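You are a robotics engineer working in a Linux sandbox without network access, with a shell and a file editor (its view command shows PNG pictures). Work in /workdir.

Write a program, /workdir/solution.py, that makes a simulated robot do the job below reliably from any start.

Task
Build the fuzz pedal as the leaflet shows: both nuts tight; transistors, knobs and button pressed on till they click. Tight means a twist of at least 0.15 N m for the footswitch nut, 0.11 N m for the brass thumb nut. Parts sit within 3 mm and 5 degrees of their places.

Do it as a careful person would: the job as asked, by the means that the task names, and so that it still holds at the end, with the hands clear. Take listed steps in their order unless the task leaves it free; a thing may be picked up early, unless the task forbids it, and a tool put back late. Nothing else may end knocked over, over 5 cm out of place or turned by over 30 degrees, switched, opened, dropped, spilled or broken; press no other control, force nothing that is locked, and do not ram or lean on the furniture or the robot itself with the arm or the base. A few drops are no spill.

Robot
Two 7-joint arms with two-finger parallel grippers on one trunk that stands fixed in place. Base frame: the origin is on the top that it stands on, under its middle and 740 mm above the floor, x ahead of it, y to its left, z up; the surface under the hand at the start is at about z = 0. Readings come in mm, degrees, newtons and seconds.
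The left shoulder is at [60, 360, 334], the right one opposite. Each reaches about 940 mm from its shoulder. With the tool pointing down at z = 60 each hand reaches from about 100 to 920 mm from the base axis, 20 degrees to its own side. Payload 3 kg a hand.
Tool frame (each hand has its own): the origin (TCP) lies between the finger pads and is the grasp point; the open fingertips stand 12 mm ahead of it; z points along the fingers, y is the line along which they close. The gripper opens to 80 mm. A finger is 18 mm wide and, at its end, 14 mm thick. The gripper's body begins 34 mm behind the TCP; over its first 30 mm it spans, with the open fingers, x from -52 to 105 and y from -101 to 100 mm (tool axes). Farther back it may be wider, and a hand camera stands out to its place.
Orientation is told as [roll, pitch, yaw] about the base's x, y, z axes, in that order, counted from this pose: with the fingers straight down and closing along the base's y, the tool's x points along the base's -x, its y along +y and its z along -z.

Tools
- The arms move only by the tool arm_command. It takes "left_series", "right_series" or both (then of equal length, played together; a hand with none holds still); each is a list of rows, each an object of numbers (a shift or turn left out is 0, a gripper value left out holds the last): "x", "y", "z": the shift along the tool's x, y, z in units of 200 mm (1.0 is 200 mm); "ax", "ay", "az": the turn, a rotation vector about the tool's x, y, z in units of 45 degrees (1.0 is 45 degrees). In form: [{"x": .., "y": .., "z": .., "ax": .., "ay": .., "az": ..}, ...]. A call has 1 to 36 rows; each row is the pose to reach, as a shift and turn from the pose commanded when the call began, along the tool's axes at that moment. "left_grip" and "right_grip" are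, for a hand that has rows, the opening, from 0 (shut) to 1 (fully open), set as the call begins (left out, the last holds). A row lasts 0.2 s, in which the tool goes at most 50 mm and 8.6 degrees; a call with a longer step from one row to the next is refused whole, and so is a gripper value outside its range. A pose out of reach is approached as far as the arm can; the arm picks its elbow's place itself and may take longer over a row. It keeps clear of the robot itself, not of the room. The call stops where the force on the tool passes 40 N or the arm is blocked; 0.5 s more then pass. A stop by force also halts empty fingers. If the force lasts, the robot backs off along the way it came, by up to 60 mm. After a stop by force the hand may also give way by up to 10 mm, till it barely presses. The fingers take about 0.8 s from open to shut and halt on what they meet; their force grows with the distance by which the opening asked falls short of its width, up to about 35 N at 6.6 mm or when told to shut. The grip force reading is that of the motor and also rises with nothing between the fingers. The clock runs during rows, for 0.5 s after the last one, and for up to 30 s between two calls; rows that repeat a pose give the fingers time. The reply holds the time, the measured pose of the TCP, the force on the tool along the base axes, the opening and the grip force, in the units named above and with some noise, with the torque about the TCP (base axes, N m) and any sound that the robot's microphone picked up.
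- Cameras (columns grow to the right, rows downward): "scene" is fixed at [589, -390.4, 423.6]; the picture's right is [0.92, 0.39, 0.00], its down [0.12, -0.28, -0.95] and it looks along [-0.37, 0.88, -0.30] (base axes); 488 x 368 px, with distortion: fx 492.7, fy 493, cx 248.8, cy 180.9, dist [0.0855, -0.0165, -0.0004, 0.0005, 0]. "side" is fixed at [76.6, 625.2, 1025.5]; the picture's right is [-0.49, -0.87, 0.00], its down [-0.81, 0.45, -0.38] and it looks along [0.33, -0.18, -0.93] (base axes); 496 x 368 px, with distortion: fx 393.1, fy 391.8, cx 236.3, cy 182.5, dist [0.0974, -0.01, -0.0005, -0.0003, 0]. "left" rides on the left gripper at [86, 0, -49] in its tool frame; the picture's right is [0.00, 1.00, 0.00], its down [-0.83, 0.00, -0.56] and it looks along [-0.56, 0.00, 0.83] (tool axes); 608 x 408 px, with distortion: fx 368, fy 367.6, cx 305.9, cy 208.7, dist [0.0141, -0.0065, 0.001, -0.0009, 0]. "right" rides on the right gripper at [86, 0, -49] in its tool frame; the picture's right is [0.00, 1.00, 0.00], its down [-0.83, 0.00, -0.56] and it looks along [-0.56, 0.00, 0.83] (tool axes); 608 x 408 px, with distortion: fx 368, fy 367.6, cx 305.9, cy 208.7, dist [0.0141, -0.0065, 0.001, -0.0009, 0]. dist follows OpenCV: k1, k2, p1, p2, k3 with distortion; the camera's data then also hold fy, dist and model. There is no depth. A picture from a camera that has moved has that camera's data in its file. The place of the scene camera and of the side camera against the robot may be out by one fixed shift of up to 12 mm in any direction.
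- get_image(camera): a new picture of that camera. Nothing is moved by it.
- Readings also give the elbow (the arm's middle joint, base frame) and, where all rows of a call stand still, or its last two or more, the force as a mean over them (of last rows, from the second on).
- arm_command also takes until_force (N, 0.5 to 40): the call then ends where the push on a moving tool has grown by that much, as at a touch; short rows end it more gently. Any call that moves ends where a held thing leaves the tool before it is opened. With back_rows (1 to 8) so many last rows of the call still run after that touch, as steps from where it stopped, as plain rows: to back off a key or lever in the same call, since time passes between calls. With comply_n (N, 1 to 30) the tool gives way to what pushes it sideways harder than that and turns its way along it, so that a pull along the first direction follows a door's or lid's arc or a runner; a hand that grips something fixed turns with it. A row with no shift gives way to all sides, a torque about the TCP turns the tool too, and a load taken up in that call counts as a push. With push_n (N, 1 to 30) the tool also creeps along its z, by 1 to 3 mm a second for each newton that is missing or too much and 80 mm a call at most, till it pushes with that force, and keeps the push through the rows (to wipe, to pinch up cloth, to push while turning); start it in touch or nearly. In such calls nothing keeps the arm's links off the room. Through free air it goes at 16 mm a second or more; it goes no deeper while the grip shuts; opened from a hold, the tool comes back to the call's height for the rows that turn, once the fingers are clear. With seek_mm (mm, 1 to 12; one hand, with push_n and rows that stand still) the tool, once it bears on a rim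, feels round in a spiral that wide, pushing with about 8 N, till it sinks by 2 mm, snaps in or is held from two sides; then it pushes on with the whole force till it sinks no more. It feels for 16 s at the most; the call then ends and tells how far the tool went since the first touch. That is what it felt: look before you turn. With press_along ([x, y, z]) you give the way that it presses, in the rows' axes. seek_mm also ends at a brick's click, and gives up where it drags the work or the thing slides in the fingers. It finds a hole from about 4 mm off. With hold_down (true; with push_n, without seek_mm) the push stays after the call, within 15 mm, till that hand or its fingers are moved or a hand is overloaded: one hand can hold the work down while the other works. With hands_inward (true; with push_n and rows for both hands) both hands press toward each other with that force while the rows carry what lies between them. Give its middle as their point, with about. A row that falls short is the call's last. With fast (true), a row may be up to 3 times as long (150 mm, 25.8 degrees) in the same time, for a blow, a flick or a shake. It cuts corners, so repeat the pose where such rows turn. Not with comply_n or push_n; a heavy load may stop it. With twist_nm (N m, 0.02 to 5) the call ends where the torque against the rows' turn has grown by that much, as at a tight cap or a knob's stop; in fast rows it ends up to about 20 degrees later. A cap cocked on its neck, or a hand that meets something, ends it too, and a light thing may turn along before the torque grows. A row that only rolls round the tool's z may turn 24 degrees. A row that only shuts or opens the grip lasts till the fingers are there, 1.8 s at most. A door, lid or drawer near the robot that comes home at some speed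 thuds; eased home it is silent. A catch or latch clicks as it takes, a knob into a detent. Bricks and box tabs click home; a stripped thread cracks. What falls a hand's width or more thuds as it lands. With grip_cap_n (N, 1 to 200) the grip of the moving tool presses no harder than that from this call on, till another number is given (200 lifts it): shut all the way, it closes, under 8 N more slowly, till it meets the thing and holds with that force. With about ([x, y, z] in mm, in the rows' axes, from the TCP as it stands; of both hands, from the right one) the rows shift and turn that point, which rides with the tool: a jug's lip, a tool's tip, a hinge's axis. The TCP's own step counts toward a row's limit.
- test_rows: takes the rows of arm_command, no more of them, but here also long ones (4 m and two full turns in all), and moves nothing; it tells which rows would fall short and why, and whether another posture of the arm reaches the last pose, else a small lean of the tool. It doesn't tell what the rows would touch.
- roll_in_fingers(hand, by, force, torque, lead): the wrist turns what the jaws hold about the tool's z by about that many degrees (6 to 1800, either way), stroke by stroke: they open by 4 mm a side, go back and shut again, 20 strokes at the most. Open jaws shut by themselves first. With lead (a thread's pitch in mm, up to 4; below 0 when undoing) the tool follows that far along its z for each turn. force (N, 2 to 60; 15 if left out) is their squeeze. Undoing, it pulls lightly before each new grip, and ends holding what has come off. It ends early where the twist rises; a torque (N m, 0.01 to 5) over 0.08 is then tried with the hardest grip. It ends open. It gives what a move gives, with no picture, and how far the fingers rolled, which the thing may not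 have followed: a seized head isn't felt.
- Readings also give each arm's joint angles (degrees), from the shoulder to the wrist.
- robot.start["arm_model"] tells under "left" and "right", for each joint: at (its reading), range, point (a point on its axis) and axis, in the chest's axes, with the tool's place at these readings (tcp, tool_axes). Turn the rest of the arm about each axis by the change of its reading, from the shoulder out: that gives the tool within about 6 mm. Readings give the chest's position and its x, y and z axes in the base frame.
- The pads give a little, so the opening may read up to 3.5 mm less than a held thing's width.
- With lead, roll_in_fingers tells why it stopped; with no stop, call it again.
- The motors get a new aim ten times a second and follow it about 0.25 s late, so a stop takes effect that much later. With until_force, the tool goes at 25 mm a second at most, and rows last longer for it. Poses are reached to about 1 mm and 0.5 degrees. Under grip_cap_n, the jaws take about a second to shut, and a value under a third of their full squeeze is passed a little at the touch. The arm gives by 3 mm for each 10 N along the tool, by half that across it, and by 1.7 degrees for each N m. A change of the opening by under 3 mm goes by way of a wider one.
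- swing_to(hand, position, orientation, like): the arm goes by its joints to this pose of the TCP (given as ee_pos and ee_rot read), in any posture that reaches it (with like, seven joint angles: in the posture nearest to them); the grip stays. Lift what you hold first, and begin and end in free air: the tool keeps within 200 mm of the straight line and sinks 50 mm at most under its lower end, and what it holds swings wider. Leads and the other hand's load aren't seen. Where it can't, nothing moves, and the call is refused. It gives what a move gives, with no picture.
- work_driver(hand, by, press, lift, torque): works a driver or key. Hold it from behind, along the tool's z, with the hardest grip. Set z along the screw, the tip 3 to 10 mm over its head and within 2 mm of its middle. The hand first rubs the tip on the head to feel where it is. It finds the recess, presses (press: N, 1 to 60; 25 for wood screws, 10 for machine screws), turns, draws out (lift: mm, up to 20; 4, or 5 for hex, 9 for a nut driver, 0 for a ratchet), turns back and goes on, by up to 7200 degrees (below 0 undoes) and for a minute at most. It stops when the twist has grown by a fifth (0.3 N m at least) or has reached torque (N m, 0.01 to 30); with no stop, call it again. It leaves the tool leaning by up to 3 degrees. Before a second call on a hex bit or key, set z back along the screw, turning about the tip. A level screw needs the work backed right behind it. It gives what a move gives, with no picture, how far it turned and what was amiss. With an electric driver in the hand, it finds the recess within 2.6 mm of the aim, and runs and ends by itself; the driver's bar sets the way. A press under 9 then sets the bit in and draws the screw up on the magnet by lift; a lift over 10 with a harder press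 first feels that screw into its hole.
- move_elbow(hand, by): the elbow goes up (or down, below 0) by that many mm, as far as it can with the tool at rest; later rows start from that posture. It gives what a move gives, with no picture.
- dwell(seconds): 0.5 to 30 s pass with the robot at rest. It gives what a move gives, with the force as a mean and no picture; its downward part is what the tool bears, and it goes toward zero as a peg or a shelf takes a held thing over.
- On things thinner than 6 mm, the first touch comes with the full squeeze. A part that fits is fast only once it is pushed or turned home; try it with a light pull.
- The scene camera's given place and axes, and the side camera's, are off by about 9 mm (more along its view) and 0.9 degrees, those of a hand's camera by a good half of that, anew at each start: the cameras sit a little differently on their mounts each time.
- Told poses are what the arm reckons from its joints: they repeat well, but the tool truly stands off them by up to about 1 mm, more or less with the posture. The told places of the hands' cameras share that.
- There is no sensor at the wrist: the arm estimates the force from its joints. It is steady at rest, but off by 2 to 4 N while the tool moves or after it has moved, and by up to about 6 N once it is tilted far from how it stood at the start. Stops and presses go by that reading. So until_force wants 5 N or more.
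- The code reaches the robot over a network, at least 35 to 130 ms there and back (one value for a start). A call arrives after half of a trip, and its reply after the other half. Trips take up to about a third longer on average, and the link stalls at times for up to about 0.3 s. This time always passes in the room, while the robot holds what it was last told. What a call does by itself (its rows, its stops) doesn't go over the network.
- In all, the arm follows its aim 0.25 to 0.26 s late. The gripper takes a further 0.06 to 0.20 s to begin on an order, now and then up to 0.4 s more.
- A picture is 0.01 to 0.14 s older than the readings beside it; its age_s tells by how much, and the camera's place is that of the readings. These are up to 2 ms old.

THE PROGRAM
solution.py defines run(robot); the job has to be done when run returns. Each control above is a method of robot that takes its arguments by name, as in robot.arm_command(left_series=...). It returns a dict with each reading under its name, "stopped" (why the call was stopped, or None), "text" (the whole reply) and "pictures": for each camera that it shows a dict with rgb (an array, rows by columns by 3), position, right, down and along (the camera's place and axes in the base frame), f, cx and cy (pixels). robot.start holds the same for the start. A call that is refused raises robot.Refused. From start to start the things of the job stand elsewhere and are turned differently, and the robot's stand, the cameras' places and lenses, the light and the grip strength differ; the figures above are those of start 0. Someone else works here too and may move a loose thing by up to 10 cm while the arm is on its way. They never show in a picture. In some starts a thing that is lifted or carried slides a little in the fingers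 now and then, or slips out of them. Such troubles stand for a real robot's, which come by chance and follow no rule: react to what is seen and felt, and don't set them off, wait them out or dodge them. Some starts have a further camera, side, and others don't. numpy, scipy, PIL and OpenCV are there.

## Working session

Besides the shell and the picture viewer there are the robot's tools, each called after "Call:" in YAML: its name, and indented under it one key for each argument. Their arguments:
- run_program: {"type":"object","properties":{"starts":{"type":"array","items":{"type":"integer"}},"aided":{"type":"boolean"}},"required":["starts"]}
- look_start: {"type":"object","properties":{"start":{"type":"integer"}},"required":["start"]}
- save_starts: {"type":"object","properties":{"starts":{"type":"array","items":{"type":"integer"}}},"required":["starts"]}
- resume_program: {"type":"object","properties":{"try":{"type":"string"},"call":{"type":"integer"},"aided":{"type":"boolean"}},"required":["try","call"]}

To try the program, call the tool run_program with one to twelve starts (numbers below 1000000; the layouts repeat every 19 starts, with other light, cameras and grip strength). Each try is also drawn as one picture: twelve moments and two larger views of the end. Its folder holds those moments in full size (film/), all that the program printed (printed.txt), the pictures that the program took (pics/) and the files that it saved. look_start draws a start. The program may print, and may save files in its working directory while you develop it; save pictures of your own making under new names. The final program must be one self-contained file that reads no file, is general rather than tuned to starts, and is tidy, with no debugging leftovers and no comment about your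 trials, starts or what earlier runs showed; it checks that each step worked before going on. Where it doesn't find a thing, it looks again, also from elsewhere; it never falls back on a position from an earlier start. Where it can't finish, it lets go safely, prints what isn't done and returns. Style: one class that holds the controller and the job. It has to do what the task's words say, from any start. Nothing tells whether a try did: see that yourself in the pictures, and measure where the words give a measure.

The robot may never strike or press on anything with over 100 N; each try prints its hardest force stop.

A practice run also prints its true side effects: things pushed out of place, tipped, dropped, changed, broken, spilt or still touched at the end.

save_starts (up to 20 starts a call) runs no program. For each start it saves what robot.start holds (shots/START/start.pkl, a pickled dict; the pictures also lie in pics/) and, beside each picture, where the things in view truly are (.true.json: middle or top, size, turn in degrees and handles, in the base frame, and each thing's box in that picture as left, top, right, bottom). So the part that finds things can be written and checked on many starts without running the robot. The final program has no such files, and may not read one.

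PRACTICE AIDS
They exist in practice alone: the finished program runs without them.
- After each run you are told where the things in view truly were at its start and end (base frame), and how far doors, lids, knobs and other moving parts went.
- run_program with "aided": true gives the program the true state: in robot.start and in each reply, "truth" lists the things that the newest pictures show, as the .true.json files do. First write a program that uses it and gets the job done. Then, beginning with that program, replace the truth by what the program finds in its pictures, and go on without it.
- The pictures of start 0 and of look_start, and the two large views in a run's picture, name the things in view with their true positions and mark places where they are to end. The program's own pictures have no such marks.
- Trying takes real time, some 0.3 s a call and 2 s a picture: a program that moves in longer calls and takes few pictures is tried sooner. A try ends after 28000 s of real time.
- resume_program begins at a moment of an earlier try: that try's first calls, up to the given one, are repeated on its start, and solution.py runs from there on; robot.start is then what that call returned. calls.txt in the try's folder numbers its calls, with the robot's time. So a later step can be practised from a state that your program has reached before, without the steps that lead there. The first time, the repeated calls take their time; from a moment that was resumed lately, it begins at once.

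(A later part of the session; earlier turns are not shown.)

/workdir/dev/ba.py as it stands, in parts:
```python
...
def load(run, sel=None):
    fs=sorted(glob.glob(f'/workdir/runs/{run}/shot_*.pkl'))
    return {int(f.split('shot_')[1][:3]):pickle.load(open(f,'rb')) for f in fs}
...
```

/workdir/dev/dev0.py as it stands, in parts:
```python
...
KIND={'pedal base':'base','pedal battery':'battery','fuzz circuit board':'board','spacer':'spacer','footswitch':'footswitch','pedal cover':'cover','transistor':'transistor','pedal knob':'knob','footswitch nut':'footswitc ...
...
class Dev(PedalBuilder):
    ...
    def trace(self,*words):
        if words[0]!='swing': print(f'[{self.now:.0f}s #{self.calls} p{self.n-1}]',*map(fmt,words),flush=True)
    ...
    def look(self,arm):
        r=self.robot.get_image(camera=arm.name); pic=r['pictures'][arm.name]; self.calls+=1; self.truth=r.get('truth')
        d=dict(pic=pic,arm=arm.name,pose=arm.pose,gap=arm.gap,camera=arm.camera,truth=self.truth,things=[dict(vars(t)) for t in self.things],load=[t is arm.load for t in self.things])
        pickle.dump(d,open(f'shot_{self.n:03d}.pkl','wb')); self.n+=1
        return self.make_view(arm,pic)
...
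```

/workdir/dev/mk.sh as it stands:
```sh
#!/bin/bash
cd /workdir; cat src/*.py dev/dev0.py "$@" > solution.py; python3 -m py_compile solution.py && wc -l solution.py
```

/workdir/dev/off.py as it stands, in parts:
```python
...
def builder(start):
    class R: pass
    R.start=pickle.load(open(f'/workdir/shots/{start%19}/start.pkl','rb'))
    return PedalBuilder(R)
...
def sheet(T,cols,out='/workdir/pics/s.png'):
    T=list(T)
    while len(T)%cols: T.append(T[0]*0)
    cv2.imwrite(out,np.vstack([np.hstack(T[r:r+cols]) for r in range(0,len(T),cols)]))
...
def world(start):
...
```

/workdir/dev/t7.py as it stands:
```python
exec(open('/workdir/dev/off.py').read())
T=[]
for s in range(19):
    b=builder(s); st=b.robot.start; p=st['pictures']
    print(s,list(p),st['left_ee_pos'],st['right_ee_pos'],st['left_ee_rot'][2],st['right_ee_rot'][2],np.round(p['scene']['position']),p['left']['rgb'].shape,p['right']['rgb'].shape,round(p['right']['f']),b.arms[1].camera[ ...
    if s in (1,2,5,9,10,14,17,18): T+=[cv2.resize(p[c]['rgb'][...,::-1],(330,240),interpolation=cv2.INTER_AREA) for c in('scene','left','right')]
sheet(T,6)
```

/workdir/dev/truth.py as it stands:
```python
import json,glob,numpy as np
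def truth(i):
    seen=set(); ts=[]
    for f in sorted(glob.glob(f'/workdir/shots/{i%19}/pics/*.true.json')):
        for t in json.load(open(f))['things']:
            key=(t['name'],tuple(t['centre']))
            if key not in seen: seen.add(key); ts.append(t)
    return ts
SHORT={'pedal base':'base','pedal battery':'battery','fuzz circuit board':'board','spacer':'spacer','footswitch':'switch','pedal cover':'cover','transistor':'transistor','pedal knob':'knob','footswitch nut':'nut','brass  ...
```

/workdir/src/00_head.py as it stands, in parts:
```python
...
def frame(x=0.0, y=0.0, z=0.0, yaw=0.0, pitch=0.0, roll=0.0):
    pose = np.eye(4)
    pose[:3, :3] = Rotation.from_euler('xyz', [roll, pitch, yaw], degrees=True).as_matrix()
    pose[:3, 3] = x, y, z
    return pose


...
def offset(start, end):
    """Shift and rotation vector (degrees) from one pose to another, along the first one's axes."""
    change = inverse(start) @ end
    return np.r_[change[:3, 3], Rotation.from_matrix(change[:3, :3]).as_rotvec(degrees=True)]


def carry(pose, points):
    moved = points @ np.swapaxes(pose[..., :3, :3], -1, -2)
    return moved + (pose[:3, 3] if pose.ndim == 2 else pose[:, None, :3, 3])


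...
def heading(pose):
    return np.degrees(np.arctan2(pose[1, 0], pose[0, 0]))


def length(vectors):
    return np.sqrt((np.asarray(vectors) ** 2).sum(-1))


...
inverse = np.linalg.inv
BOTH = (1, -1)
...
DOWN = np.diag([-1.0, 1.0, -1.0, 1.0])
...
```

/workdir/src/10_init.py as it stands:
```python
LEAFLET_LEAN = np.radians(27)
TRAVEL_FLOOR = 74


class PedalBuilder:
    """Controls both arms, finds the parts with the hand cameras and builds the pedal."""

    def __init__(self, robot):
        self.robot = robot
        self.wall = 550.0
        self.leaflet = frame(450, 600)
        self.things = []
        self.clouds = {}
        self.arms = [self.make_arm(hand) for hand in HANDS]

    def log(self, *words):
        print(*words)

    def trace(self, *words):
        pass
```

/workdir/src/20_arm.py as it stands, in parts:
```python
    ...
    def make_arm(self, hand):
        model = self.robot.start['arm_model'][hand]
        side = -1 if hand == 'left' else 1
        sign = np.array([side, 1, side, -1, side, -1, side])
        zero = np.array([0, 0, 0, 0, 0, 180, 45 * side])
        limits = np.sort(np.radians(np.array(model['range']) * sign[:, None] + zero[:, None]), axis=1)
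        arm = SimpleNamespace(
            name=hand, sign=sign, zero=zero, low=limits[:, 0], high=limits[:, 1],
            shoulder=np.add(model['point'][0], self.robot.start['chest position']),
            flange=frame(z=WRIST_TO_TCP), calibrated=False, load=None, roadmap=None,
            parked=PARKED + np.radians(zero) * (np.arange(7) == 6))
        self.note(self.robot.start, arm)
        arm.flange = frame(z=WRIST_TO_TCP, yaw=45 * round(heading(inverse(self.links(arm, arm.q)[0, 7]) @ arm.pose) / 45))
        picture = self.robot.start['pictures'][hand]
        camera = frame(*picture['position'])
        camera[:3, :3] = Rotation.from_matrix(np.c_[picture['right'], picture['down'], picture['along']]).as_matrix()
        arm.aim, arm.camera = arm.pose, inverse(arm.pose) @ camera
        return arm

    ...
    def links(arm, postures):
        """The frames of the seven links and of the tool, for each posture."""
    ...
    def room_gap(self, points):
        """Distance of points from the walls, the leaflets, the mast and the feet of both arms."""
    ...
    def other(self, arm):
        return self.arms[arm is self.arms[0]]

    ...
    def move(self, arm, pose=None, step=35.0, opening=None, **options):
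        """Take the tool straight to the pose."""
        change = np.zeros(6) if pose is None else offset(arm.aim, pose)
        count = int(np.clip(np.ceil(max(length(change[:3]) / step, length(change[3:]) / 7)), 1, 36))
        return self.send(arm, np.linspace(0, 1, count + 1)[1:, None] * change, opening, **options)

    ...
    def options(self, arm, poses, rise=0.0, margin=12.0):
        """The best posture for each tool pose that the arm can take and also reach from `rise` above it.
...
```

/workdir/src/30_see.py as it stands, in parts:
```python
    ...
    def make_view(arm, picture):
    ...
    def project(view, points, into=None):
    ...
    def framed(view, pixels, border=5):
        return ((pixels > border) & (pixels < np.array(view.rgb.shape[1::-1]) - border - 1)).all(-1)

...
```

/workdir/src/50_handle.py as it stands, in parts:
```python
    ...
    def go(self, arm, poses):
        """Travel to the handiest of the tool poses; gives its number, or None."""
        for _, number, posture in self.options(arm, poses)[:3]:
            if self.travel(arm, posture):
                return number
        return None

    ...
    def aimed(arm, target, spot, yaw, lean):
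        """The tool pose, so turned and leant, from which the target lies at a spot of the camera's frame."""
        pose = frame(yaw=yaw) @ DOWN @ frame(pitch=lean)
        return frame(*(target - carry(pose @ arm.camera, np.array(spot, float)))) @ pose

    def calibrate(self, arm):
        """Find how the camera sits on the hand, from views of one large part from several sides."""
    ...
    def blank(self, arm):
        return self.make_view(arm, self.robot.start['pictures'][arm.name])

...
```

```bash
cd /workdir && cat > src/40_find.py <<'EOF'

    # ---------------------------------------------------------------- finding

    def colours(self, view, points):
        """The picture's colours at the points, and which of the points are in it."""
        pixels = self.project(view, points.reshape(-1, 3))
        ahead = carry(inverse(view.tool @ view.arm.camera), points.reshape(-1, 3))[:, 2] > 20
        inside = self.framed(view, pixels, 1) & ahead
        columns, rows = np.round(pixels * inside[:, None]).astype(int).T
        return view.rgb[rows, columns].reshape(points.shape), inside.reshape(points.shape[:-1])

    def step_between(self, views, one, other, measure, full):
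        """For each row of points, how much of it shows a step in a measure of colour from one side to the other."""
        total = 0
        for view in views:
            (first, seen), (second, seen_too) = self.colours(view, one), self.colours(view, other)
            total += (np.clip((measure(second) - measure(first)) / full, -1, 1) * seen * seen_too).mean(-1)
        return total

    def find_room(self, views):
        """Find the blue wall beside the table and the leaflet that stands on it."""
        def blueness(rgb):
            return (rgb[..., 2] - rgb[..., 0]) / (rgb.sum(-1) + 30)

        def brightness(rgb):
            return np.log(rgb.sum(-1) + 20)

        walls = np.arange(460.0, 1100, 3)
        seam = np.stack(np.broadcast_arrays(np.arange(150.0, 620, 10), walls[:, None], 0), -1)
        steps = sum(self.step_between(views, seam - (0, gap, 0), seam + (0, 0, rise), blueness, 0.08)
                    for gap, rise in ((6, 12), (16, 30), (50, 60)))
        self.wall = walls[steps.argmax()]

        def outline(inset):
            slope = np.array([np.sin(LEAFLET_LEAN), 0, np.cos(LEAFLET_LEAN)])
            return np.array([slope * inset + (0, across, 0) for across in np.linspace(-200, 200, 30)]
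                            + [slope * up + (0, side * (210 - inset), 0) for side in BOTH for up in np.linspace(10, 280, 15)])

        best = (560, self.wall - 430, 0)
        for spans, pitch, inset in (((150, 240, 6), (8, 8, 3), 7), ((12, 16, 3), (2, 2, 1), 3)):
            axes = [np.arange(middle - span, middle + span + 0.1, step) for middle, span, step in zip(best, spans, pitch)]
            tries = np.stack(np.meshgrid(*axes), -1).reshape(-1, 3)
            poses = np.array([frame(yaw=yaw) for yaw in axes[2]])[np.searchsorted(axes[2], tries[:, 2])]
            poses[:, :2, 3] = tries[:, :2]
            steps = self.step_between(views, carry(poses, outline(-inset)), carry(poses, outline(inset)), brightness, 0.3)
            best = tries[steps.argmax()]
        self.leaflet = frame(*best[:2], 0, best[2])
        self.trace('room', self.wall, best, steps.max())

    def fixed_view(self, picture):
        return self.make_view(SimpleNamespace(pose=np.eye(4), camera=self.camera_pose(picture), gap=0, load=None), picture)

    @staticmethod
    def camera_pose(picture):
        pose = frame(*picture['position'])
        pose[:3, :3] = Rotation.from_matrix(np.c_[picture['right'], picture['down'], picture['along']]).as_matrix()
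        return pose
EOF
python3 - <<'EOF'
import re
f='/workdir/src/20_arm.py'; s=open(f).read()
s=s.replace("""        picture = self.robot.start['pictures'][hand]
        camera = frame(*picture['position'])
        camera[:3, :3] = Rotation.from_matrix(np.c_[picture['right'], picture['down'], picture['along']]).as_matrix()
        arm.aim, arm.camera = arm.pose, inverse(arm.pose) @ camera
""","""        arm.aim, arm.camera = arm.pose, inverse(arm.pose) @ self.camera_pose(self.robot.start['pictures'][hand])
""")
open(f,'w').write(s)
EOF
cat > dev/t8.py <<'EOF'
exec(open('/workdir/dev/off.py').read())
for s in range(19):
    w=world(s); b=builder(s); p=b.robot.start['pictures']; out=[]
    for cams in (list(p),['left','right'],['scene']):
        t0=time.time(); b.find_room([b.fixed_view(p[c]) for c in cams])
        out.append(f'{b.wall-w.wall:5.0f} {offset(w.leaflet,b.leaflet)[[0,1,5]].round(0)}')
    print(s,w.wall,w.leaflet[:2,3],'side' in p,*out,sep=' | ')
EOF
python3 dev/t8.py
```

```text
0 | 850 | [523. 470.] | True |     3 [-11. 109.   1.] |   -15 [-13.  99.   2.] |    -9 [ 13. 189.   2.]
1 | 550 | [525.5 141. ] | True |    -9 [24. 38. -1.] |    -6 [-2.  1. -1.] |   -27 [-18.   6.   1.]
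2 | 650 | [523. 270.] | True |    -7 [25. -3.  0.] |   -10 [ 5.  2. -1.] |    -1 [25. 17.  0.]
3 | 550 | [504.56 217.63] | True |    -6 [  7. -10.   1.] |     0 [5. 0. 0.] |   -21 [ 9. -9.  1.]
4 | 550 | [520.5  96. ] | True |   -15 [ 8. -7.  0.] |   -15 [ 8. -5.  0.] |   -81 [-8.  1.  0.]
5 | 550 | [523.5 170. ] | True |   -21 [2. 1. 0.] |   -12 [2. 4. 1.] |   -42 [-16.  -8.   0.]
6 | 550 | [512.74 143.27] | True |   -21 [18.  5. -1.] |   -27 [ 1. -8. -0.] |   -21 [ 20. -16.  -1.]
7 | 550 | [516.51 174.32] | True |   -15 [ 11. -18.  -0.] |   -12 [10.  2. -0.] |   -33 [ 13. -16.  -0.]
8 | 550 | [514.5 180. ] | True |   -27 [-2. -9.  0.] |    -3 [-2.  5.  0.] |   -24 [ -2. -10.   0.]
9 | 550 | [523.51 238.32] | True |   -21 [ 6. -9. -0.] |   -18 [ 6. -4. -0.] |   -36 [  4. -20.  -1.]
10 | 550 | [526.5 183. ] | True |   -12 [ 4. -1. -1.] |    -9 [ 4. -2.  0.] |   -24 [-22.   3.   0.]
11 | 550 | [515.5 170. ] | True |    -3 [ 2. -5.  1.] |    -3 [0. 3. 0.] |    24 [14. 12.  0.]
12 | 550 | [511.63 171.05] | True |    -9 [ 4.  2. -0.] |    -6 [ 0.  3. -0.] |   -30 [  5. -13.  -0.]
13 | 550 | [523.5 170. ] | True |   -12 [ 0. -2.  0.] |   -12 [ 0. -4.  0.] |   -21 [-14.  -3.  -1.]
14 | 550 | [523.5 170. ] | True |   -12 [10. -2.  0.] |    -6 [ 8. -2.  0.] |   -21 [12. -3.  0.]
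15 | 550 | [514.63 175.95] | True |    -6 [ 6.  4. -1.] |   -12 [ 5.  2. -1.] |     0 [19. 23.  0.]
16 | 550 | [516.5  52. ] | True |    -6 [ 8. 16.  0.] |    -6 [ 38. -24.   1.] |    15 [ 6. 13.  0.]
17 | 650 | [473.5 270. ] | True |   -13 [-2. -1.  0.] |   -10 [-2.  0.  0.] |   -22 [ 0. 86.  0.]
18 | 850 | [523.5 470. ] | True |    15 [18. 21.  0.] |   -27 [ 2. -5. -1.] |    18 [18. 22.  0.]
```

```bash
cd /workdir && cat >> src/40_find.py <<'EOF'

    def open_to(self, eye, spots):
        """Which spots on the table are not behind an arm's column, the mast or the leaflet."""
        rays = spots[:, None] + np.array([0.02, 0.06, 0.12, 0.2, 0.3, 0.45, 0.6, 0.8])[:, None] * (eye - spots)[:, None]
        gaps = [length(rays[..., :2] - arm.shoulder[:2]) - 70 for arm in self.arms]
        return np.min(gaps + [self.room_gap(rays)], (0, 2)) > 0

    def table_spots(self, middle=None, radius=np.inf, pitch=25):
        """Spots of the table where parts may lie, near a point if one is given."""
        spots = np.array([(x, y, 8.0) for x in np.arange(20, self.leaflet[0, 3] + 80, pitch)
                          for y in np.arange(self.wall - 35, self.wall - 720, -pitch)])
        near = True if middle is None else length(spots[:, :2] - middle[:2]) < radius
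        return spots[(self.room_gap(spots) > 8) & near]

    def survey(self, spots, turn=0):
        """Take pictures till nearly all of the spots have been seen from two sides."""
        cells = np.unique(np.round(spots[:, :2] / 120), axis=0) * 120
        choices = []
        for arm in self.arms:
            poses = [self.aimed(arm, np.r_[cell, 0], (0, -45, 310), yaw + turn, lean)
                     for cell in cells for yaw in range(0, 360, 45) for lean in (8, 26)]
            view = self.blank(arm)
            for cost, number, posture in self.options(arm, poses, margin=25):
                view.tool = poses[number]
                eye = (view.tool @ arm.camera)[:3, 3]
                pixels = self.project(view, spots)
                seen = self.framed(view, pixels * (1, 1.2), 22) & (length(spots - eye) < 1.5 * eye[2])
                seen[seen] = self.open_to(eye, spots[seen])
                sides = (eye - spots) / length(eye - spots)[:, None]
                choices.append(SimpleNamespace(arm=arm, posture=posture, cost=cost, seen=seen, sides=sides))
        taken, views = [], []
        while choices and len(views) < 16:
            def gain(choice):
                known = sum(old.seen * np.clip(length(old.sides - choice.sides) / 0.5, 0.2, 0.55) for old in taken) + 0 * choice.seen
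                worth = (choice.seen * np.where(known == 0, 2, known < 0.6)).sum()
                idle = np.abs(choice.arm.q - choice.arm.parked).max() < 0.3
                return worth / (4 + 0.5 * choice.cost + length(choice.posture - choice.arm.q) + 2 * idle) * (worth > 7)
            gains = [gain(choice) for choice in choices]
            if max(gains) == 0:
                break
            choice = choices.pop(int(np.argmax(gains)))
            if self.travel(choice.arm, choice.posture):
                taken.append(choice)
                views.append(self.look(choice.arm))
        self.trace('survey', len(views), [t.arm.name[0] for t in taken], np.bincount(sum(t.seen for t in taken)))
        return views
EOF
cat > dev/t9.py <<'EOF'
exec(open('/workdir/dev/off.py').read())
def travel(self,arm,goal):
    o=self.other(arm); o.q=o.parked; arm.q=goal; arm.pose=self.links(arm,goal)[0,7]; return True
PedalBuilder.travel=travel; PedalBuilder.look=lambda s,a:s.blank(a); PedalBuilder.trace=lambda s,*w:print(*w)
for s in map(int,sys.argv[1:]):
    b=world(s); t0=time.time(); v=b.survey(b.table_spots()); print(s,time.time()-t0)
    print(np.array([np.r_[x.tool[:3,3],heading(x.tool)] for x in v]).round(0).tolist())
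EOF
python3 dev/t9.py 7 18 17
```

```text
survey 11 ['r', 'r', 'r', 'r', 'r', 'r', 'r', 'r', 'r', 'r', 'l'] [  3  13 151 146 150  64  12]
7 1.6650357246398926
[[222.0, 119.0, 236.0, 180.0], [342.0, 239.0, 236.0, 180.0], [175.0, 119.0, 230.0, 180.0], [342.0, -1.0, 236.0, -180.0], [361.0, 342.0, 236.0, -90.0], [175.0, -1.0, 230.0, -180.0], [241.0, -65.0, 230.0, -90.0], [359.0, 425.0, 230.0, 90.0], [252.0, 374.0, 236.0, 45.0], [481.0, -65.0, 230.0, -90.0], [279.0, 399.0, 231.0, -135.0]]
survey 14 ['l', 'l', 'l', 'l', 'l', 'l', 'l', 'l', 'l', 'r', 'r', 'l', 'l', 'r'] [  0   8  95  91 169 118  69]
18 2.0698916912078857
[[342.0, 599.0, 237.0, 180.0], [296.0, 599.0, 231.0, -180.0], [359.0, 184.0, 231.0, 90.0], [241.0, 656.0, 231.0, -90.0], [280.0, 639.0, 231.0, -135.0], [279.0, 200.0, 231.0, 135.0], [241.0, 702.0, 237.0, -90.0], [176.0, 599.0, 231.0, -180.0], [462.0, 599.0, 237.0, 180.0], [240.0, 102.0, 236.0, -90.0], [253.0, 373.0, 236.0, 45.0], [468.0, 707.0, 237.0, -135.0], [361.0, 702.0, 237.0, -90.0], [253.0, 227.0, 236.0, -45.0]]
survey 11 ['r', 'r', 'r', 'r', 'l', 'r', 'l', 'l', 'l', 'l', 'l'] [  8  14 120 116 106  60  39  21   3]
17 1.5344934463500977
[[295.0, 239.0, 230.0, -180.0], [342.0, 359.0, 236.0, -180.0], [241.0, 55.0, 230.0, -90.0], [253.0, 228.0, 236.0, -45.0], [360.0, 461.0, 237.0, -90.0], [241.0, -18.0, 236.0, -90.0], [278.0, 561.0, 231.0, 135.0], [240.0, 185.0, 231.0, 90.0], [398.0, 441.0, 231.0, 135.0], [279.0, 398.0, 231.0, -135.0], [201.0, 562.0, 231.0, 45.0]]
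```

```bash
cd /workdir && cat > dev/e13.py <<'EOF'

def run(robot):
    b=Dev(robot); t0=time.time()
    b.find_room([b.blank(arm) for arm in b.arms])
    pickle.dump(robot.start,open('start.pkl','wb'))
    views=b.survey(b.table_spots()); n=b.n
    T={}
    for f in range(n):
        for t in pickle.load(open(f'shot_{f:03d}.pkl','rb'))['truth']: T[t['name'],tuple(t['centre'])]=t
    b.things=[SimpleNamespace(kind=KIND[t['name']],pose=frame(t['centre'][0]+3,t['centre'][1]-3,0,t['yaw']+92)) for t in T.values() if t['name'] in KIND]
    print('things',len(b.things),'survey time',time.time()-t0)
    for arm in sorted({v.arm.name for v in views},key=lambda n:n!=views[-1].arm.name):
        b.calibrate(b.arms[arm=='right'])
    pickle.dump(dict(n=n,truth=list(T.values()),cams=[a.camera for a in b.arms],cal=[a.calibrated for a in b.arms],wall=b.wall,leaflet=b.leaflet),open('survey.pkl','wb'))
    print('done',[a.calibrated for a in b.arms],time.time()-t0)
EOF
dev/mk.sh dev/e13.py
```

```text
1090 solution.py
```

Call:
run_program:
  starts: [19,20,21,37]
  aided: true

```text
start 19: the program ran to its end; ended at 55 s after 37 calls; force stops 0; side effects: none; picture: runs/027_start19/film.png
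truly, at the start (base frame, mm): pedal base middle [224.0, 680.0, 29.0], turned -179.0 degrees; pedal battery middle [407.0, 278.0, 9.0], turned 88.0 degrees; fuzz circuit board middle [267.0, 399.0, 18.0], turned 128.0 degrees; spacer middle [439.0, 616.0, 9.0], turned 2.0 degrees; spacer middle [382.0, 512.0, 9.0], turned 148.0 degrees; footswitch middle [213.0, 314.0, 25.0], turned 126.0 degrees; pedal cover middle [398.0, 704.0, 22.0], turned -91.0 degrees; transistor middle [410.0, 457.0, 8.0], turned 12.0 degrees; pedal knob middle [211.0, 530.0, 8.0], turned 126.0 degrees; transistor middle [296.0, 226.0, 8.0], turned 54.0 degrees; pedal knob middle [261.0, 510.0, 8.0], turned -89.0 degrees; footswitch nut middle [408.0, 572.0, 5.0], turned 139.0 degrees; brass thumb nut middle [358.0, 555.0, 6.0], turned 83.0 degrees; footswitch button middle [171.0, 532.0, 6.0], turned -84.0 degrees; black pickup middle [396.0, 95.0, 16.0], turned -94.0 degrees; switch tip middle [436.0, 165.0, 9.0], turned -90.0 degrees
truly, at the end (base frame, mm): pedal base middle [224.0, 680.0, 29.0], turned -179.0 degrees; pedal battery middle [407.0, 278.0, 9.0], turned 88.0 degrees; fuzz circuit board middle [267.0, 399.0, 18.0], turned 128.0 degrees; spacer middle [439.0, 616.0, 9.0], turned 2.0 degrees; spacer middle [382.0, 512.0, 9.0], turned 148.0 degrees; footswitch middle [213.0, 314.0, 25.0], turned 126.0 degrees; pedal cover middle [398.0, 704.0, 22.0], turned -91.0 degrees; transistor middle [410.0, 457.0, 8.0], turned 12.0 degrees; pedal knob middle [211.0, 530.0, 8.0], turned 126.0 degrees; transistor middle [296.0, 226.0, 8.0], turned 54.0 degrees; pedal knob middle [261.0, 510.0, 8.0], turned -89.0 degrees; footswitch nut middle [408.0, 572.0, 5.0], turned 139.0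 degrees; brass thumb nut middle [358.0, 555.0, 6.0], turned 83.0 degrees; footswitch button middle [171.0, 532.0, 6.0], turned -84.0 degrees; control knob middle [301.0, 165.0, 8.0], turned -90.0 degrees; control knob middle [236.0, 165.0, 8.0], turned -90.0 degrees
[0s #0 p-1] room 466.00 [ 526. -146.    1.] 0.57
[46s #32 p12] survey 13 ['r', 'r', 'r', 'r', 'r', 'r', 'r', 'r', 'r', 'r', 'r', 'r', 'r'] [  0  13  96 150 153 152  25]
things 14 survey time 36.723865032196045
[52s #35 p13] calibration view 0.81 658 [-1.77 -6.34  6.03 -0.09  0.63 -1.34]
[55s #37 p14] calibration view 0.84 675 [ 4.78 -7.77  5.26 -0.19  0.18 -0.9 ]
done [False, False] 43.156970262527466

start 20: the program ran to its end; ended at 102 s after 63 calls; force stops 0; side effects: none; picture: runs/027_start20/film.png
truly, at the start (base frame, mm): pedal base middle [254.0, 181.0, 29.0], turned -105.0 degrees; pedal battery middle [425.0, 125.0, 9.0], turned 81.0 degrees; fuzz circuit board middle [414.0, 41.0, 18.0], turned 87.0 degrees; spacer middle [468.0, -38.0, 9.0], turned 107.0 degrees; spacer middle [97.0, 52.0, 9.0], turned -55.0 degrees; footswitch middle [495.0, -82.0, 25.0], turned 51.0 degrees; pedal cover middle [347.0, 280.0, 22.0], turned -88.0 degrees; transistor middle [311.0, 3.0, 8.0], turned 75.0 degrees; pedal knob middle [232.0, 332.0, 8.0], turned 67.0 degrees; transistor middle [325.0, 58.0, 8.0], turned 25.0 degrees; pedal knob middle [204.0, 282.0, 8.0], turned -14.0 degrees; footswitch nut middle [494.0, 486.0, 5.0], turned -106.0 degrees; brass thumb nut middle [355.0, 356.0, 6.0], turned -53.0 degrees; footswitch button middle [290.0, 383.0, 6.0], turned -141.0 degrees; pedal leaflet middle [622.0, 141.0, 133.0], turned -90.0 degrees; switch tip middle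 [436.0, -135.0, 9.0], turned -90.0 degrees
truly, at the end (base frame, mm): pedal base middle [254.0, 181.0, 29.0], turned -105.0 degrees; pedal battery middle [425.0, 125.0, 9.0], turned 81.0 degrees; fuzz circuit board middle [414.0, 41.0, 18.0], turned 87.0 degrees; spacer middle [468.0, -38.0, 9.0], turned 107.0 degrees; spacer middle [97.0, 52.0, 9.0], turned -55.0 degrees; footswitch middle [495.0, -82.0, 25.0], turned 51.0 degrees; pedal cover middle [347.0, 280.0, 22.0], turned -88.0 degrees; transistor middle [311.0, 3.0, 8.0], turned 75.0 degrees; pedal knob middle [232.0, 332.0, 8.0], turned 67.0 degrees; transistor middle [325.0, 58.0, 8.0], turned 25.0 degrees; pedal knob middle [204.0, 282.0, 8.0], turned -14.0 degrees; footswitch nut middle [494.0, 486.0, 5.0], turned -106.0 degrees; brass thumb nut middle [355.0, 356.0, 6.0], turned -53.0 degrees; footswitch button middle [290.0, 383.0, 6.0], turned -141.0 degrees; pedal leaflet middle [622.0, 141.0, 133.0], turned -90.0 degrees
[0s #0 p-1] room 544.00 [518. 144.   0.] 0.69
[47s #32 p12] survey 13 ['r', 'r', 'r', 'r', 'r', 'r', 'r', 'r', 'r', 'l', 'l', 'l', 'r'] [  5   7  62 129 151 111  35  37   3]
things 14 survey time 38.89009881019592
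[50s #34 p13] calibration view 0.93 392 [-7.88  6.61  0.94  0.04  0.27 -2.22]
[53s #36 p14] calibration view 0.91 232 [-1.75  9.24  0.78  0.17 -0.03 -2.35]
[55s #38 p15] calibration view 0.92 324 [-4.92  9.17  0.01  0.14  0.21 -2.11]
[59s #40 p16] calibration view 0.95 291 [ 1.82  0.31  0.71  0.22 -0.31 -2.31]
[61s #42 p17] calibration view 0.98 282 [-0.71 -1.62  1.09  0.07 -0.3  -2.26]
[64s #44 p18] calibration view 0.98 187 [-3.75 -1.43 -0.23 -0.01 -0.05 -2.24]
[69s #46 p19] calibration view 0.96 330 [-7.09  7.35  0.2   0.2   0.22 -2.15]
[69s #46 p19] calibrated right 0.93 [ 4.56 -2.1  -0.75  0.13  0.14 -0.08]
[77s #50 p20] calibration view 0.99 188 [-0.79  3.66 -3.78  0.13  0.07 -0.24]
[80s #52 p21] calibration view 0.96 248 [-4.53  0.7  -4.45  0.13  0.14 -0.21]
[83s #54 p22] calibration view 0.94 283 [-2.17  2.62 -4.64  0.39  0.29 -0.13]
[89s #56 p23] calibration view 0.98 392 [ 1.81 -2.29 -5.48 -0.07 -0.56  0.01]
[93s #58 p24] calibration view 0.98 291 [ 0.32  3.14 -6.05  0.63  0.05  0.14]
[98s #61 p25] calibration view 0.91 299 [ 2.44 -3.33 -5.03 -0.4  -0.13 -0.08]
[101s #63 p26] calibration view 0.99 295 [ 1.66 -3.34 -4.13 -0.28 -0.35 -0.16]
[101s #63 p26] calibrated left 0.96 [-1.4   1.69 -3.47 -0.37 -0.39 -0.36]
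done [True, True] 80.20325207710266

start 21: the program ran to its end; ended at 105 s after 64 calls; force stops 0; side effects: none; picture: runs/027_start21/film.png
truly, at the start (base frame, mm): pedal base middle [313.0, 183.0, 29.0], turned -86.0 degrees; pedal battery middle [437.0, 264.0, 9.0], turned 89.0 degrees; fuzz circuit board middle [319.0, 404.0, 18.0], turned -67.0 degrees; spacer middle [266.0, 48.0, 9.0], turned -40.0 degrees; spacer middle [477.0, 160.0, 9.0], turned -134.0 degrees; footswitch middle [331.0, 304.0, 25.0], turned 2.0 degrees; pedal cover middle [459.0, 393.0, 22.0], turned 177.0 degrees; transistor middle [209.0, 416.0, 8.0], turned 64.0 degrees; pedal knob middle [135.0, 436.0, 8.0], turned -178.0 degrees; transistor middle [496.0, 196.0, 8.0], turned 79.0 degrees; pedal knob middle [183.0, 267.0, 8.0], turned -23.0 degrees; footswitch nut middle [444.0, 526.0, 5.0], turned 117.0 degrees; brass thumb nut middle [303.0, 545.0, 6.0], turned 101.0 degrees; footswitch button middle [349.0, 531.0, 6.0], turned 172.0 degrees; switch tip middle [436.0, -35.0, 9.0], turned -90.0 degrees; black pickup middle [396.0, -105.0, 16.0], turned -94.0 degrees
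truly, at the end (base frame, mm): pedal base middle [313.0, 183.0, 29.0], turned -86.0 degrees; pedal battery middle [437.0, 264.0, 9.0], turned 89.0 degrees; fuzz circuit board middle [319.0, 404.0, 18.0], turned -67.0 degrees; spacer middle [266.0, 48.0, 9.0], turned -40.0 degrees; spacer middle [477.0, 160.0, 9.0], turned -134.0 degrees; footswitch middle [331.0, 304.0, 25.0], turned 2.0 degrees; pedal cover middle [459.0, 393.0, 22.0], turned 177.0 degrees; transistor middle [209.0, 416.0, 8.0], turned 64.0 degrees; pedal knob middle [135.0, 436.0, 8.0], turned -178.0 degrees; transistor middle [496.0, 196.0, 8.0], turned 79.0 degrees; pedal knob middle [183.0, 267.0, 8.0], turned -23.0 degrees; footswitch nut middle [444.0, 526.0, 5.0], turned 117.0 degrees; brass thumb nut middle [303.0, 545.0, 6.0], turned 101.0 degrees; footswitch button middle [349.0, 531.0, 6.0], turned 172.0 degrees; pedal leaflet middle [620.0, 270.0, 133.0], turned -90.0 degrees; switch tip middle [436.0, -35.0, 9.0], turned -90.0 degrees
[0s #0 p-1] room 634.00 [532. 270.  -1.] 0.71
[49s #34 p13] survey 14 ['r', 'r', 'r', 'r', 'r', 'r', 'r', 'l', 'l', 'l', 'l', 'l', 'l', 'r'] [ 17   5  40 139 146 143  51  20]
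things 14 survey time 39.66416788101196
[58s #39 p14] calibration view 0.93 273 [-0.71 -8.55 -2.66  0.12 -0.45 -2.23]
[62s #41 p15] calibration view 0.89 296 [-3.94  2.97 -0.53  0.33  0.04 -2.3 ]
[65s #43 p16] calibration view 0.95 166 [ 2.3  -1.58 -3.48  0.    0.03 -2.21]
[72s #45 p17] calibration view 0.96 249 [ 1.   -8.11 -2.79 -0.22  0.08 -2.36]
[72s #45 p17] calibrated right 0.93 [-1.49 -3.78 -3.86  0.29  0.05 -0.14]
[81s #50 p18] calibration view 0.92 160 [-8.21 -1.96 -1.89  0.03  0.02  0.1 ]
[84s #52 p19] calibration view 0.90 392 [ 3.87 -2.03 -6.7   0.24 -0.35 -0.18]
[86s #54 p20] calibration view 0.96 248 [ 6.71 -0.64 -2.79  0.15 -0.09  0.09]
[91s #56 p21] calibration view 0.97 392 [-6.4   0.9  -6.21 -0.07  0.22 -0.1 ]
[95s #58 p22] calibration view 0.96 377 [-0.72 -5.22 -5.29  0.   -0.2  -0.23]
[99s #60 p23] calibration view 0.89 125 [ 4.06  4.11 -5.65  0.15 -0.05 -0.21]
[102s #62 p24] calibration view 0.96 338 [-0.95  8.87 -3.42 -0.2   0.5  -0.18]
[105s #64 p25] calibration view 0.89 219 [-2.88  8.77 -2.35  0.05  0.03  0.05]
[105s #64 p25] calibrated left 0.81 [ 0.09  8.38 -2.89  0.05  0.63 -0.07]
done [True, True] 79.32119917869568

start 37: the program ran to its end; ended at 78 s after 46 calls; force stops 1, the hardest at 40 N; side effects: guitar leaflet tipped; guitar leaflet was pushed out of place; picture: runs/027_start37/film.png
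truly, at the start (base frame, mm): pedal base middle [461.0, 733.0, 29.0], turned -90.0 degrees; pedal battery middle [350.0, 322.0, 9.0], turned -87.0 degrees; fuzz circuit board middle [180.0, 375.0, 18.0], turned 10.0 degrees; spacer middle [406.0, 445.0, 9.0], turned 84.0 degrees; spacer middle [268.0, 323.0, 9.0], turned 164.0 degrees; footswitch middle [445.0, 285.0, 25.0], turned 99.0 degrees; pedal cover middle [140.0, 627.0, 22.0], turned -78.0 degrees; pedal knob middle [410.0, 367.0, 8.0], turned 91.0 degrees; transistor middle [187.0, 265.0, 8.0], turned 169.0 degrees; pedal knob middle [442.0, 459.0, 8.0], turned 161.0 degrees; footswitch nut middle [282.0, 364.0, 5.0], turned -138.0 degrees; brass thumb nut middle [360.0, 420.0, 6.0], turned 140.0 degrees; footswitch button middle [388.0, 490.0, 6.0], turned 145.0 degrees; guitar leaflet middle [620.0, -150.0, 133.0], turned -90.0 degrees; pedal leaflet middle [620.0, 470.0, 133.0], turned -90.0 degrees; control knob middle [366.0, 165.0, 8.0], turned -90.0 degrees
truly, at the end (base frame, mm): pedal base middle [461.0, 733.0, 29.0], turned -90.0 degrees; pedal battery middle [350.0, 322.0, 9.0], turned -87.0 degrees; fuzz circuit board middle [180.0, 375.0, 18.0], turned 10.0 degrees; spacer middle [406.0, 445.0, 9.0], turned 84.0 degrees; spacer middle [268.0, 323.0, 9.0], turned 164.0 degrees; footswitch middle [435.0, 312.0, 25.0], turned 102.0 degrees; pedal cover middle [140.0, 627.0, 22.0], turned -78.0 degrees; transistor middle [264.0, 483.0, 8.0], turned 30.0 degrees; pedal knob middle [410.0, 367.0, 8.0], turned 91.0 degrees; transistor middle [187.0, 265.0, 8.0], turned 169.0 degrees; pedal knob middle [442.0, 459.0, 8.0], turned 161.0 degrees; footswitch nut middle [282.0, 364.0, 5.0],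 turned -138.0 degrees; brass thumb nut middle [360.0, 420.0, 6.0], turned 140.0 degrees; footswitch button middle [388.0, 490.0, 6.0], turned 145.0 degrees; control knob middle [236.0, 165.0, 8.0], turned -90.0 degrees; control knob middle [301.0, 165.0, 8.0], turned -90.0 degrees
[0s #0 p-1] room 712.00 [532. 480.   1.] 0.70
[6s #2 p-1]   > swing_to {'hand': 'right', 'position': [239.5843347236185, 101.89585186766726, 235.4192162818933], 'orientation': [2.2899993706537323e-13, 8.000000000000087, 90.00000000000001], 'like': [21.216320196051967, 3.290856751379732, 48.657304685723574, 129.62736616341797, -6.283805372320279, 55.89546193799346, -16.135211024346113]} stopped (right hand): the force on the tool passed its limit at 40 N (the readings are from after the stop); the commanded pose is now the measured one | stops so far: 1, the hardest at 40 N / stopped (right hand): the force on the tool passed its limit at 40 N (the readings are from after the stop); the commanded pose is now the measured one
swing stopped stopped (right hand): the force on the tool passed its limit at 40 N (the readings are from after the stop); the commanded pose is now the measured one [187.41 366.36  58.45   8.96   8.11 -57.5 ]
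[40s #25 p9] survey 10 ['r', 'r', 'r', 'r', 'r', 'l', 'l', 'l', 'l', 'l'] [  1  19 137 278 107   7]
things 14 survey time 32.2475643157959
swing refused it found no way there; nothing moved
[47s #28 p10] calibration view 0.96 340 [ 4.5  -1.12 -2.47  0.04 -0.84 -1.51]
[49s #30 p11] calibration view 0.92 294 [ 1.93  9.72  1.94  0.46 -0.25 -1.06]
[59s #36 p12] calibration view 0.75 657 [ 2.74 -4.73 -1.19 -0.23 -0.2  -1.37]
[68s #40 p13] calibration view 0.80 678 [-4.94  4.19  2.49 -0.18  0.25 -1.57]
[78s #45 p14] calibration view 0.79 658 [-2.21  0.47 -6.79 -0.16 -0.18 -2.36]
done [False, False] 58.24164366722107
```

```bash
cd /workdir && cat > dev/t10.py <<'EOF'
exec(open('/workdir/dev/off.py').read())
T=[]
for r in sys.argv[1:]:
    st=pickle.load(open(glob.glob(f'/workdir/runs/*_start{r}/start.pkl')[-1],'rb')); p=st['pictures']
    print(st['left_ee_pos'],st['right_ee_pos'])
    T+=[cv2.resize(p[c]['rgb'][...,::-1],(608,408),interpolation=cv2.INTER_AREA) for c in('scene','left','right')]
sheet(T,3)
EOF
python3 dev/t10.py 19 37; python3 dev/t7.py | cut -c1-110 >/dev/null;  python3 dev/t10.py 19 37 >/dev/null; python3 - <<'EOF'
import pickle
for s in range(19):
    st=pickle.load(open(f'/workdir/shots/{s}/start.pkl','rb')); print(s,st['left_ee_pos'],st['right_ee_pos'])
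EOF
```

```text
[352.7, 413.2, 317.6] [482.2, 54.8, 252.5]
[342.7, 456.0, 328.1] [694.4, -359.9, 240.9]
0 [66.7, 667.8, 347.8] [484.6, 17.3, 309.6]
1 [348.5, 437.7, 348.1] [530.6, 3.2, 317.2]
2 [445.8, 502.2, 333.8] [485.4, 10.8, 319.2]
3 [267.0, 404.9, 348.0] [573.8, 87.1, 311.0]
4 [290.4, 388.9, 348.3] [565.0, 73.1, 327.1]
5 [451.3, 394.7, 303.4] [648.5, 16.5, 298.2]
6 [470.2, 338.5, 303.7] [555.8, -64.8, 302.7]
7 [408.9, 442.6, 298.3] [541.9, -37.7, 330.7]
8 [380.0, 411.4, 289.8] [613.5, 2.5, 261.3]
9 [383.0, 405.9, 276.7] [483.8, 37.6, 289.6]
10 [350.1, 436.7, 252.9] [485.0, 10.3, 333.4]
11 [309.3, 416.0, 343.9] [514.8, 83.3, 276.7]
12 [263.3, 407.6, 336.2] [618.1, 81.1, 281.5]
13 [325.8, 414.6, 347.2] [572.6, 29.6, 264.0]
14 [286.7, 391.3, 336.0] [485.5, 17.4, 339.0]
15 [469.2, 360.0, 341.2] [588.2, 1.5, 279.6]
16 [328.1, 428.7, 348.1] [599.3, 2.3, 320.4]
17 [476.6, 500.5, 347.6] [476.2, 94.3, 249.3]
18 [419.3, 559.0, 348.0] [694.5, -360.2, 240.7]
```

View /workdir/pics/s.png

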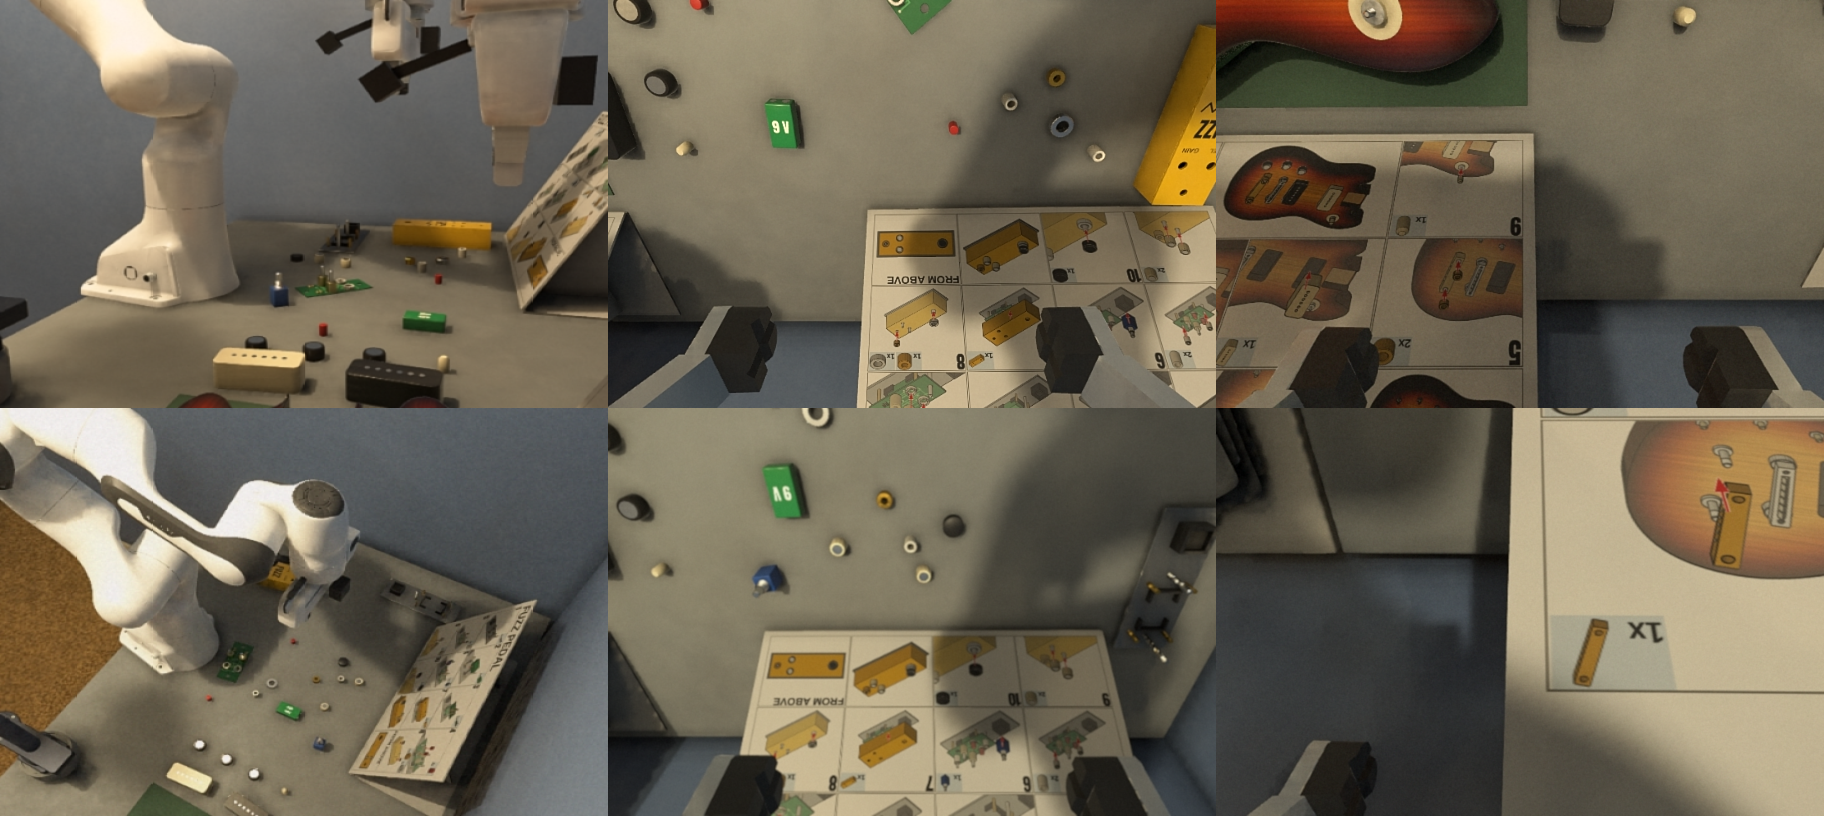

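```bash
cd /workdir && python3 - <<'EOF'
f='/workdir/src/40_find.py'; s=open(f).read()
s=s.replace('''    def fixed_view(self''','''    def look_round(self):
        """Raise the hands over all that stands on the table, then look for the wall and the leaflet."""
        left = self.arms[0]
        for arm in self.arms:
            self.move(arm, frame(z=max(0, 400 - arm.pose[2, 3])) @ arm.aim)
            if arm.pose[0, 3] > 560:
                self.move(arm, frame(560 - arm.pose[0, 3]) @ arm.aim)
        self.wall = max(self.wall, left.pose[1, 3] + 115)
        views = []
        for yaw in (0, 90):
            poses = [frame(x, y, z, yaw + turn) @ DOWN for x in (330, 380) for y in (250, 300) for z in (400, 440)
                     for turn in (-10, 0, 10)]
            if self.go(left, poses) is not None:
                views.append(self.look(left))
        self.find_room(views)
        return views

    def fixed_view(self''')
s=s.replace("best = (560, self.wall - 430, 0)","best = (530, self.wall - 420, 0)").replace("((150, 240, 6), (8, 8, 3), 7)","((120, 200, 6), (8, 8, 3), 7)")
open(f,'w').write(s)
f='/workdir/src/10_init.py'; s=open(f).read()
s=s.replace("self.wall = 550.0","self.wall = 530.0")
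open(f,'w').write(s)
f='/workdir/dev/e13.py'; s=open(f).read()
s=s.replace("b.find_room([b.blank(arm) for arm in b.arms])","b.look_round()")
open(f,'w').write(s)
EOF
dev/mk.sh dev/e13.py
```

```text
1107 solution.py
```

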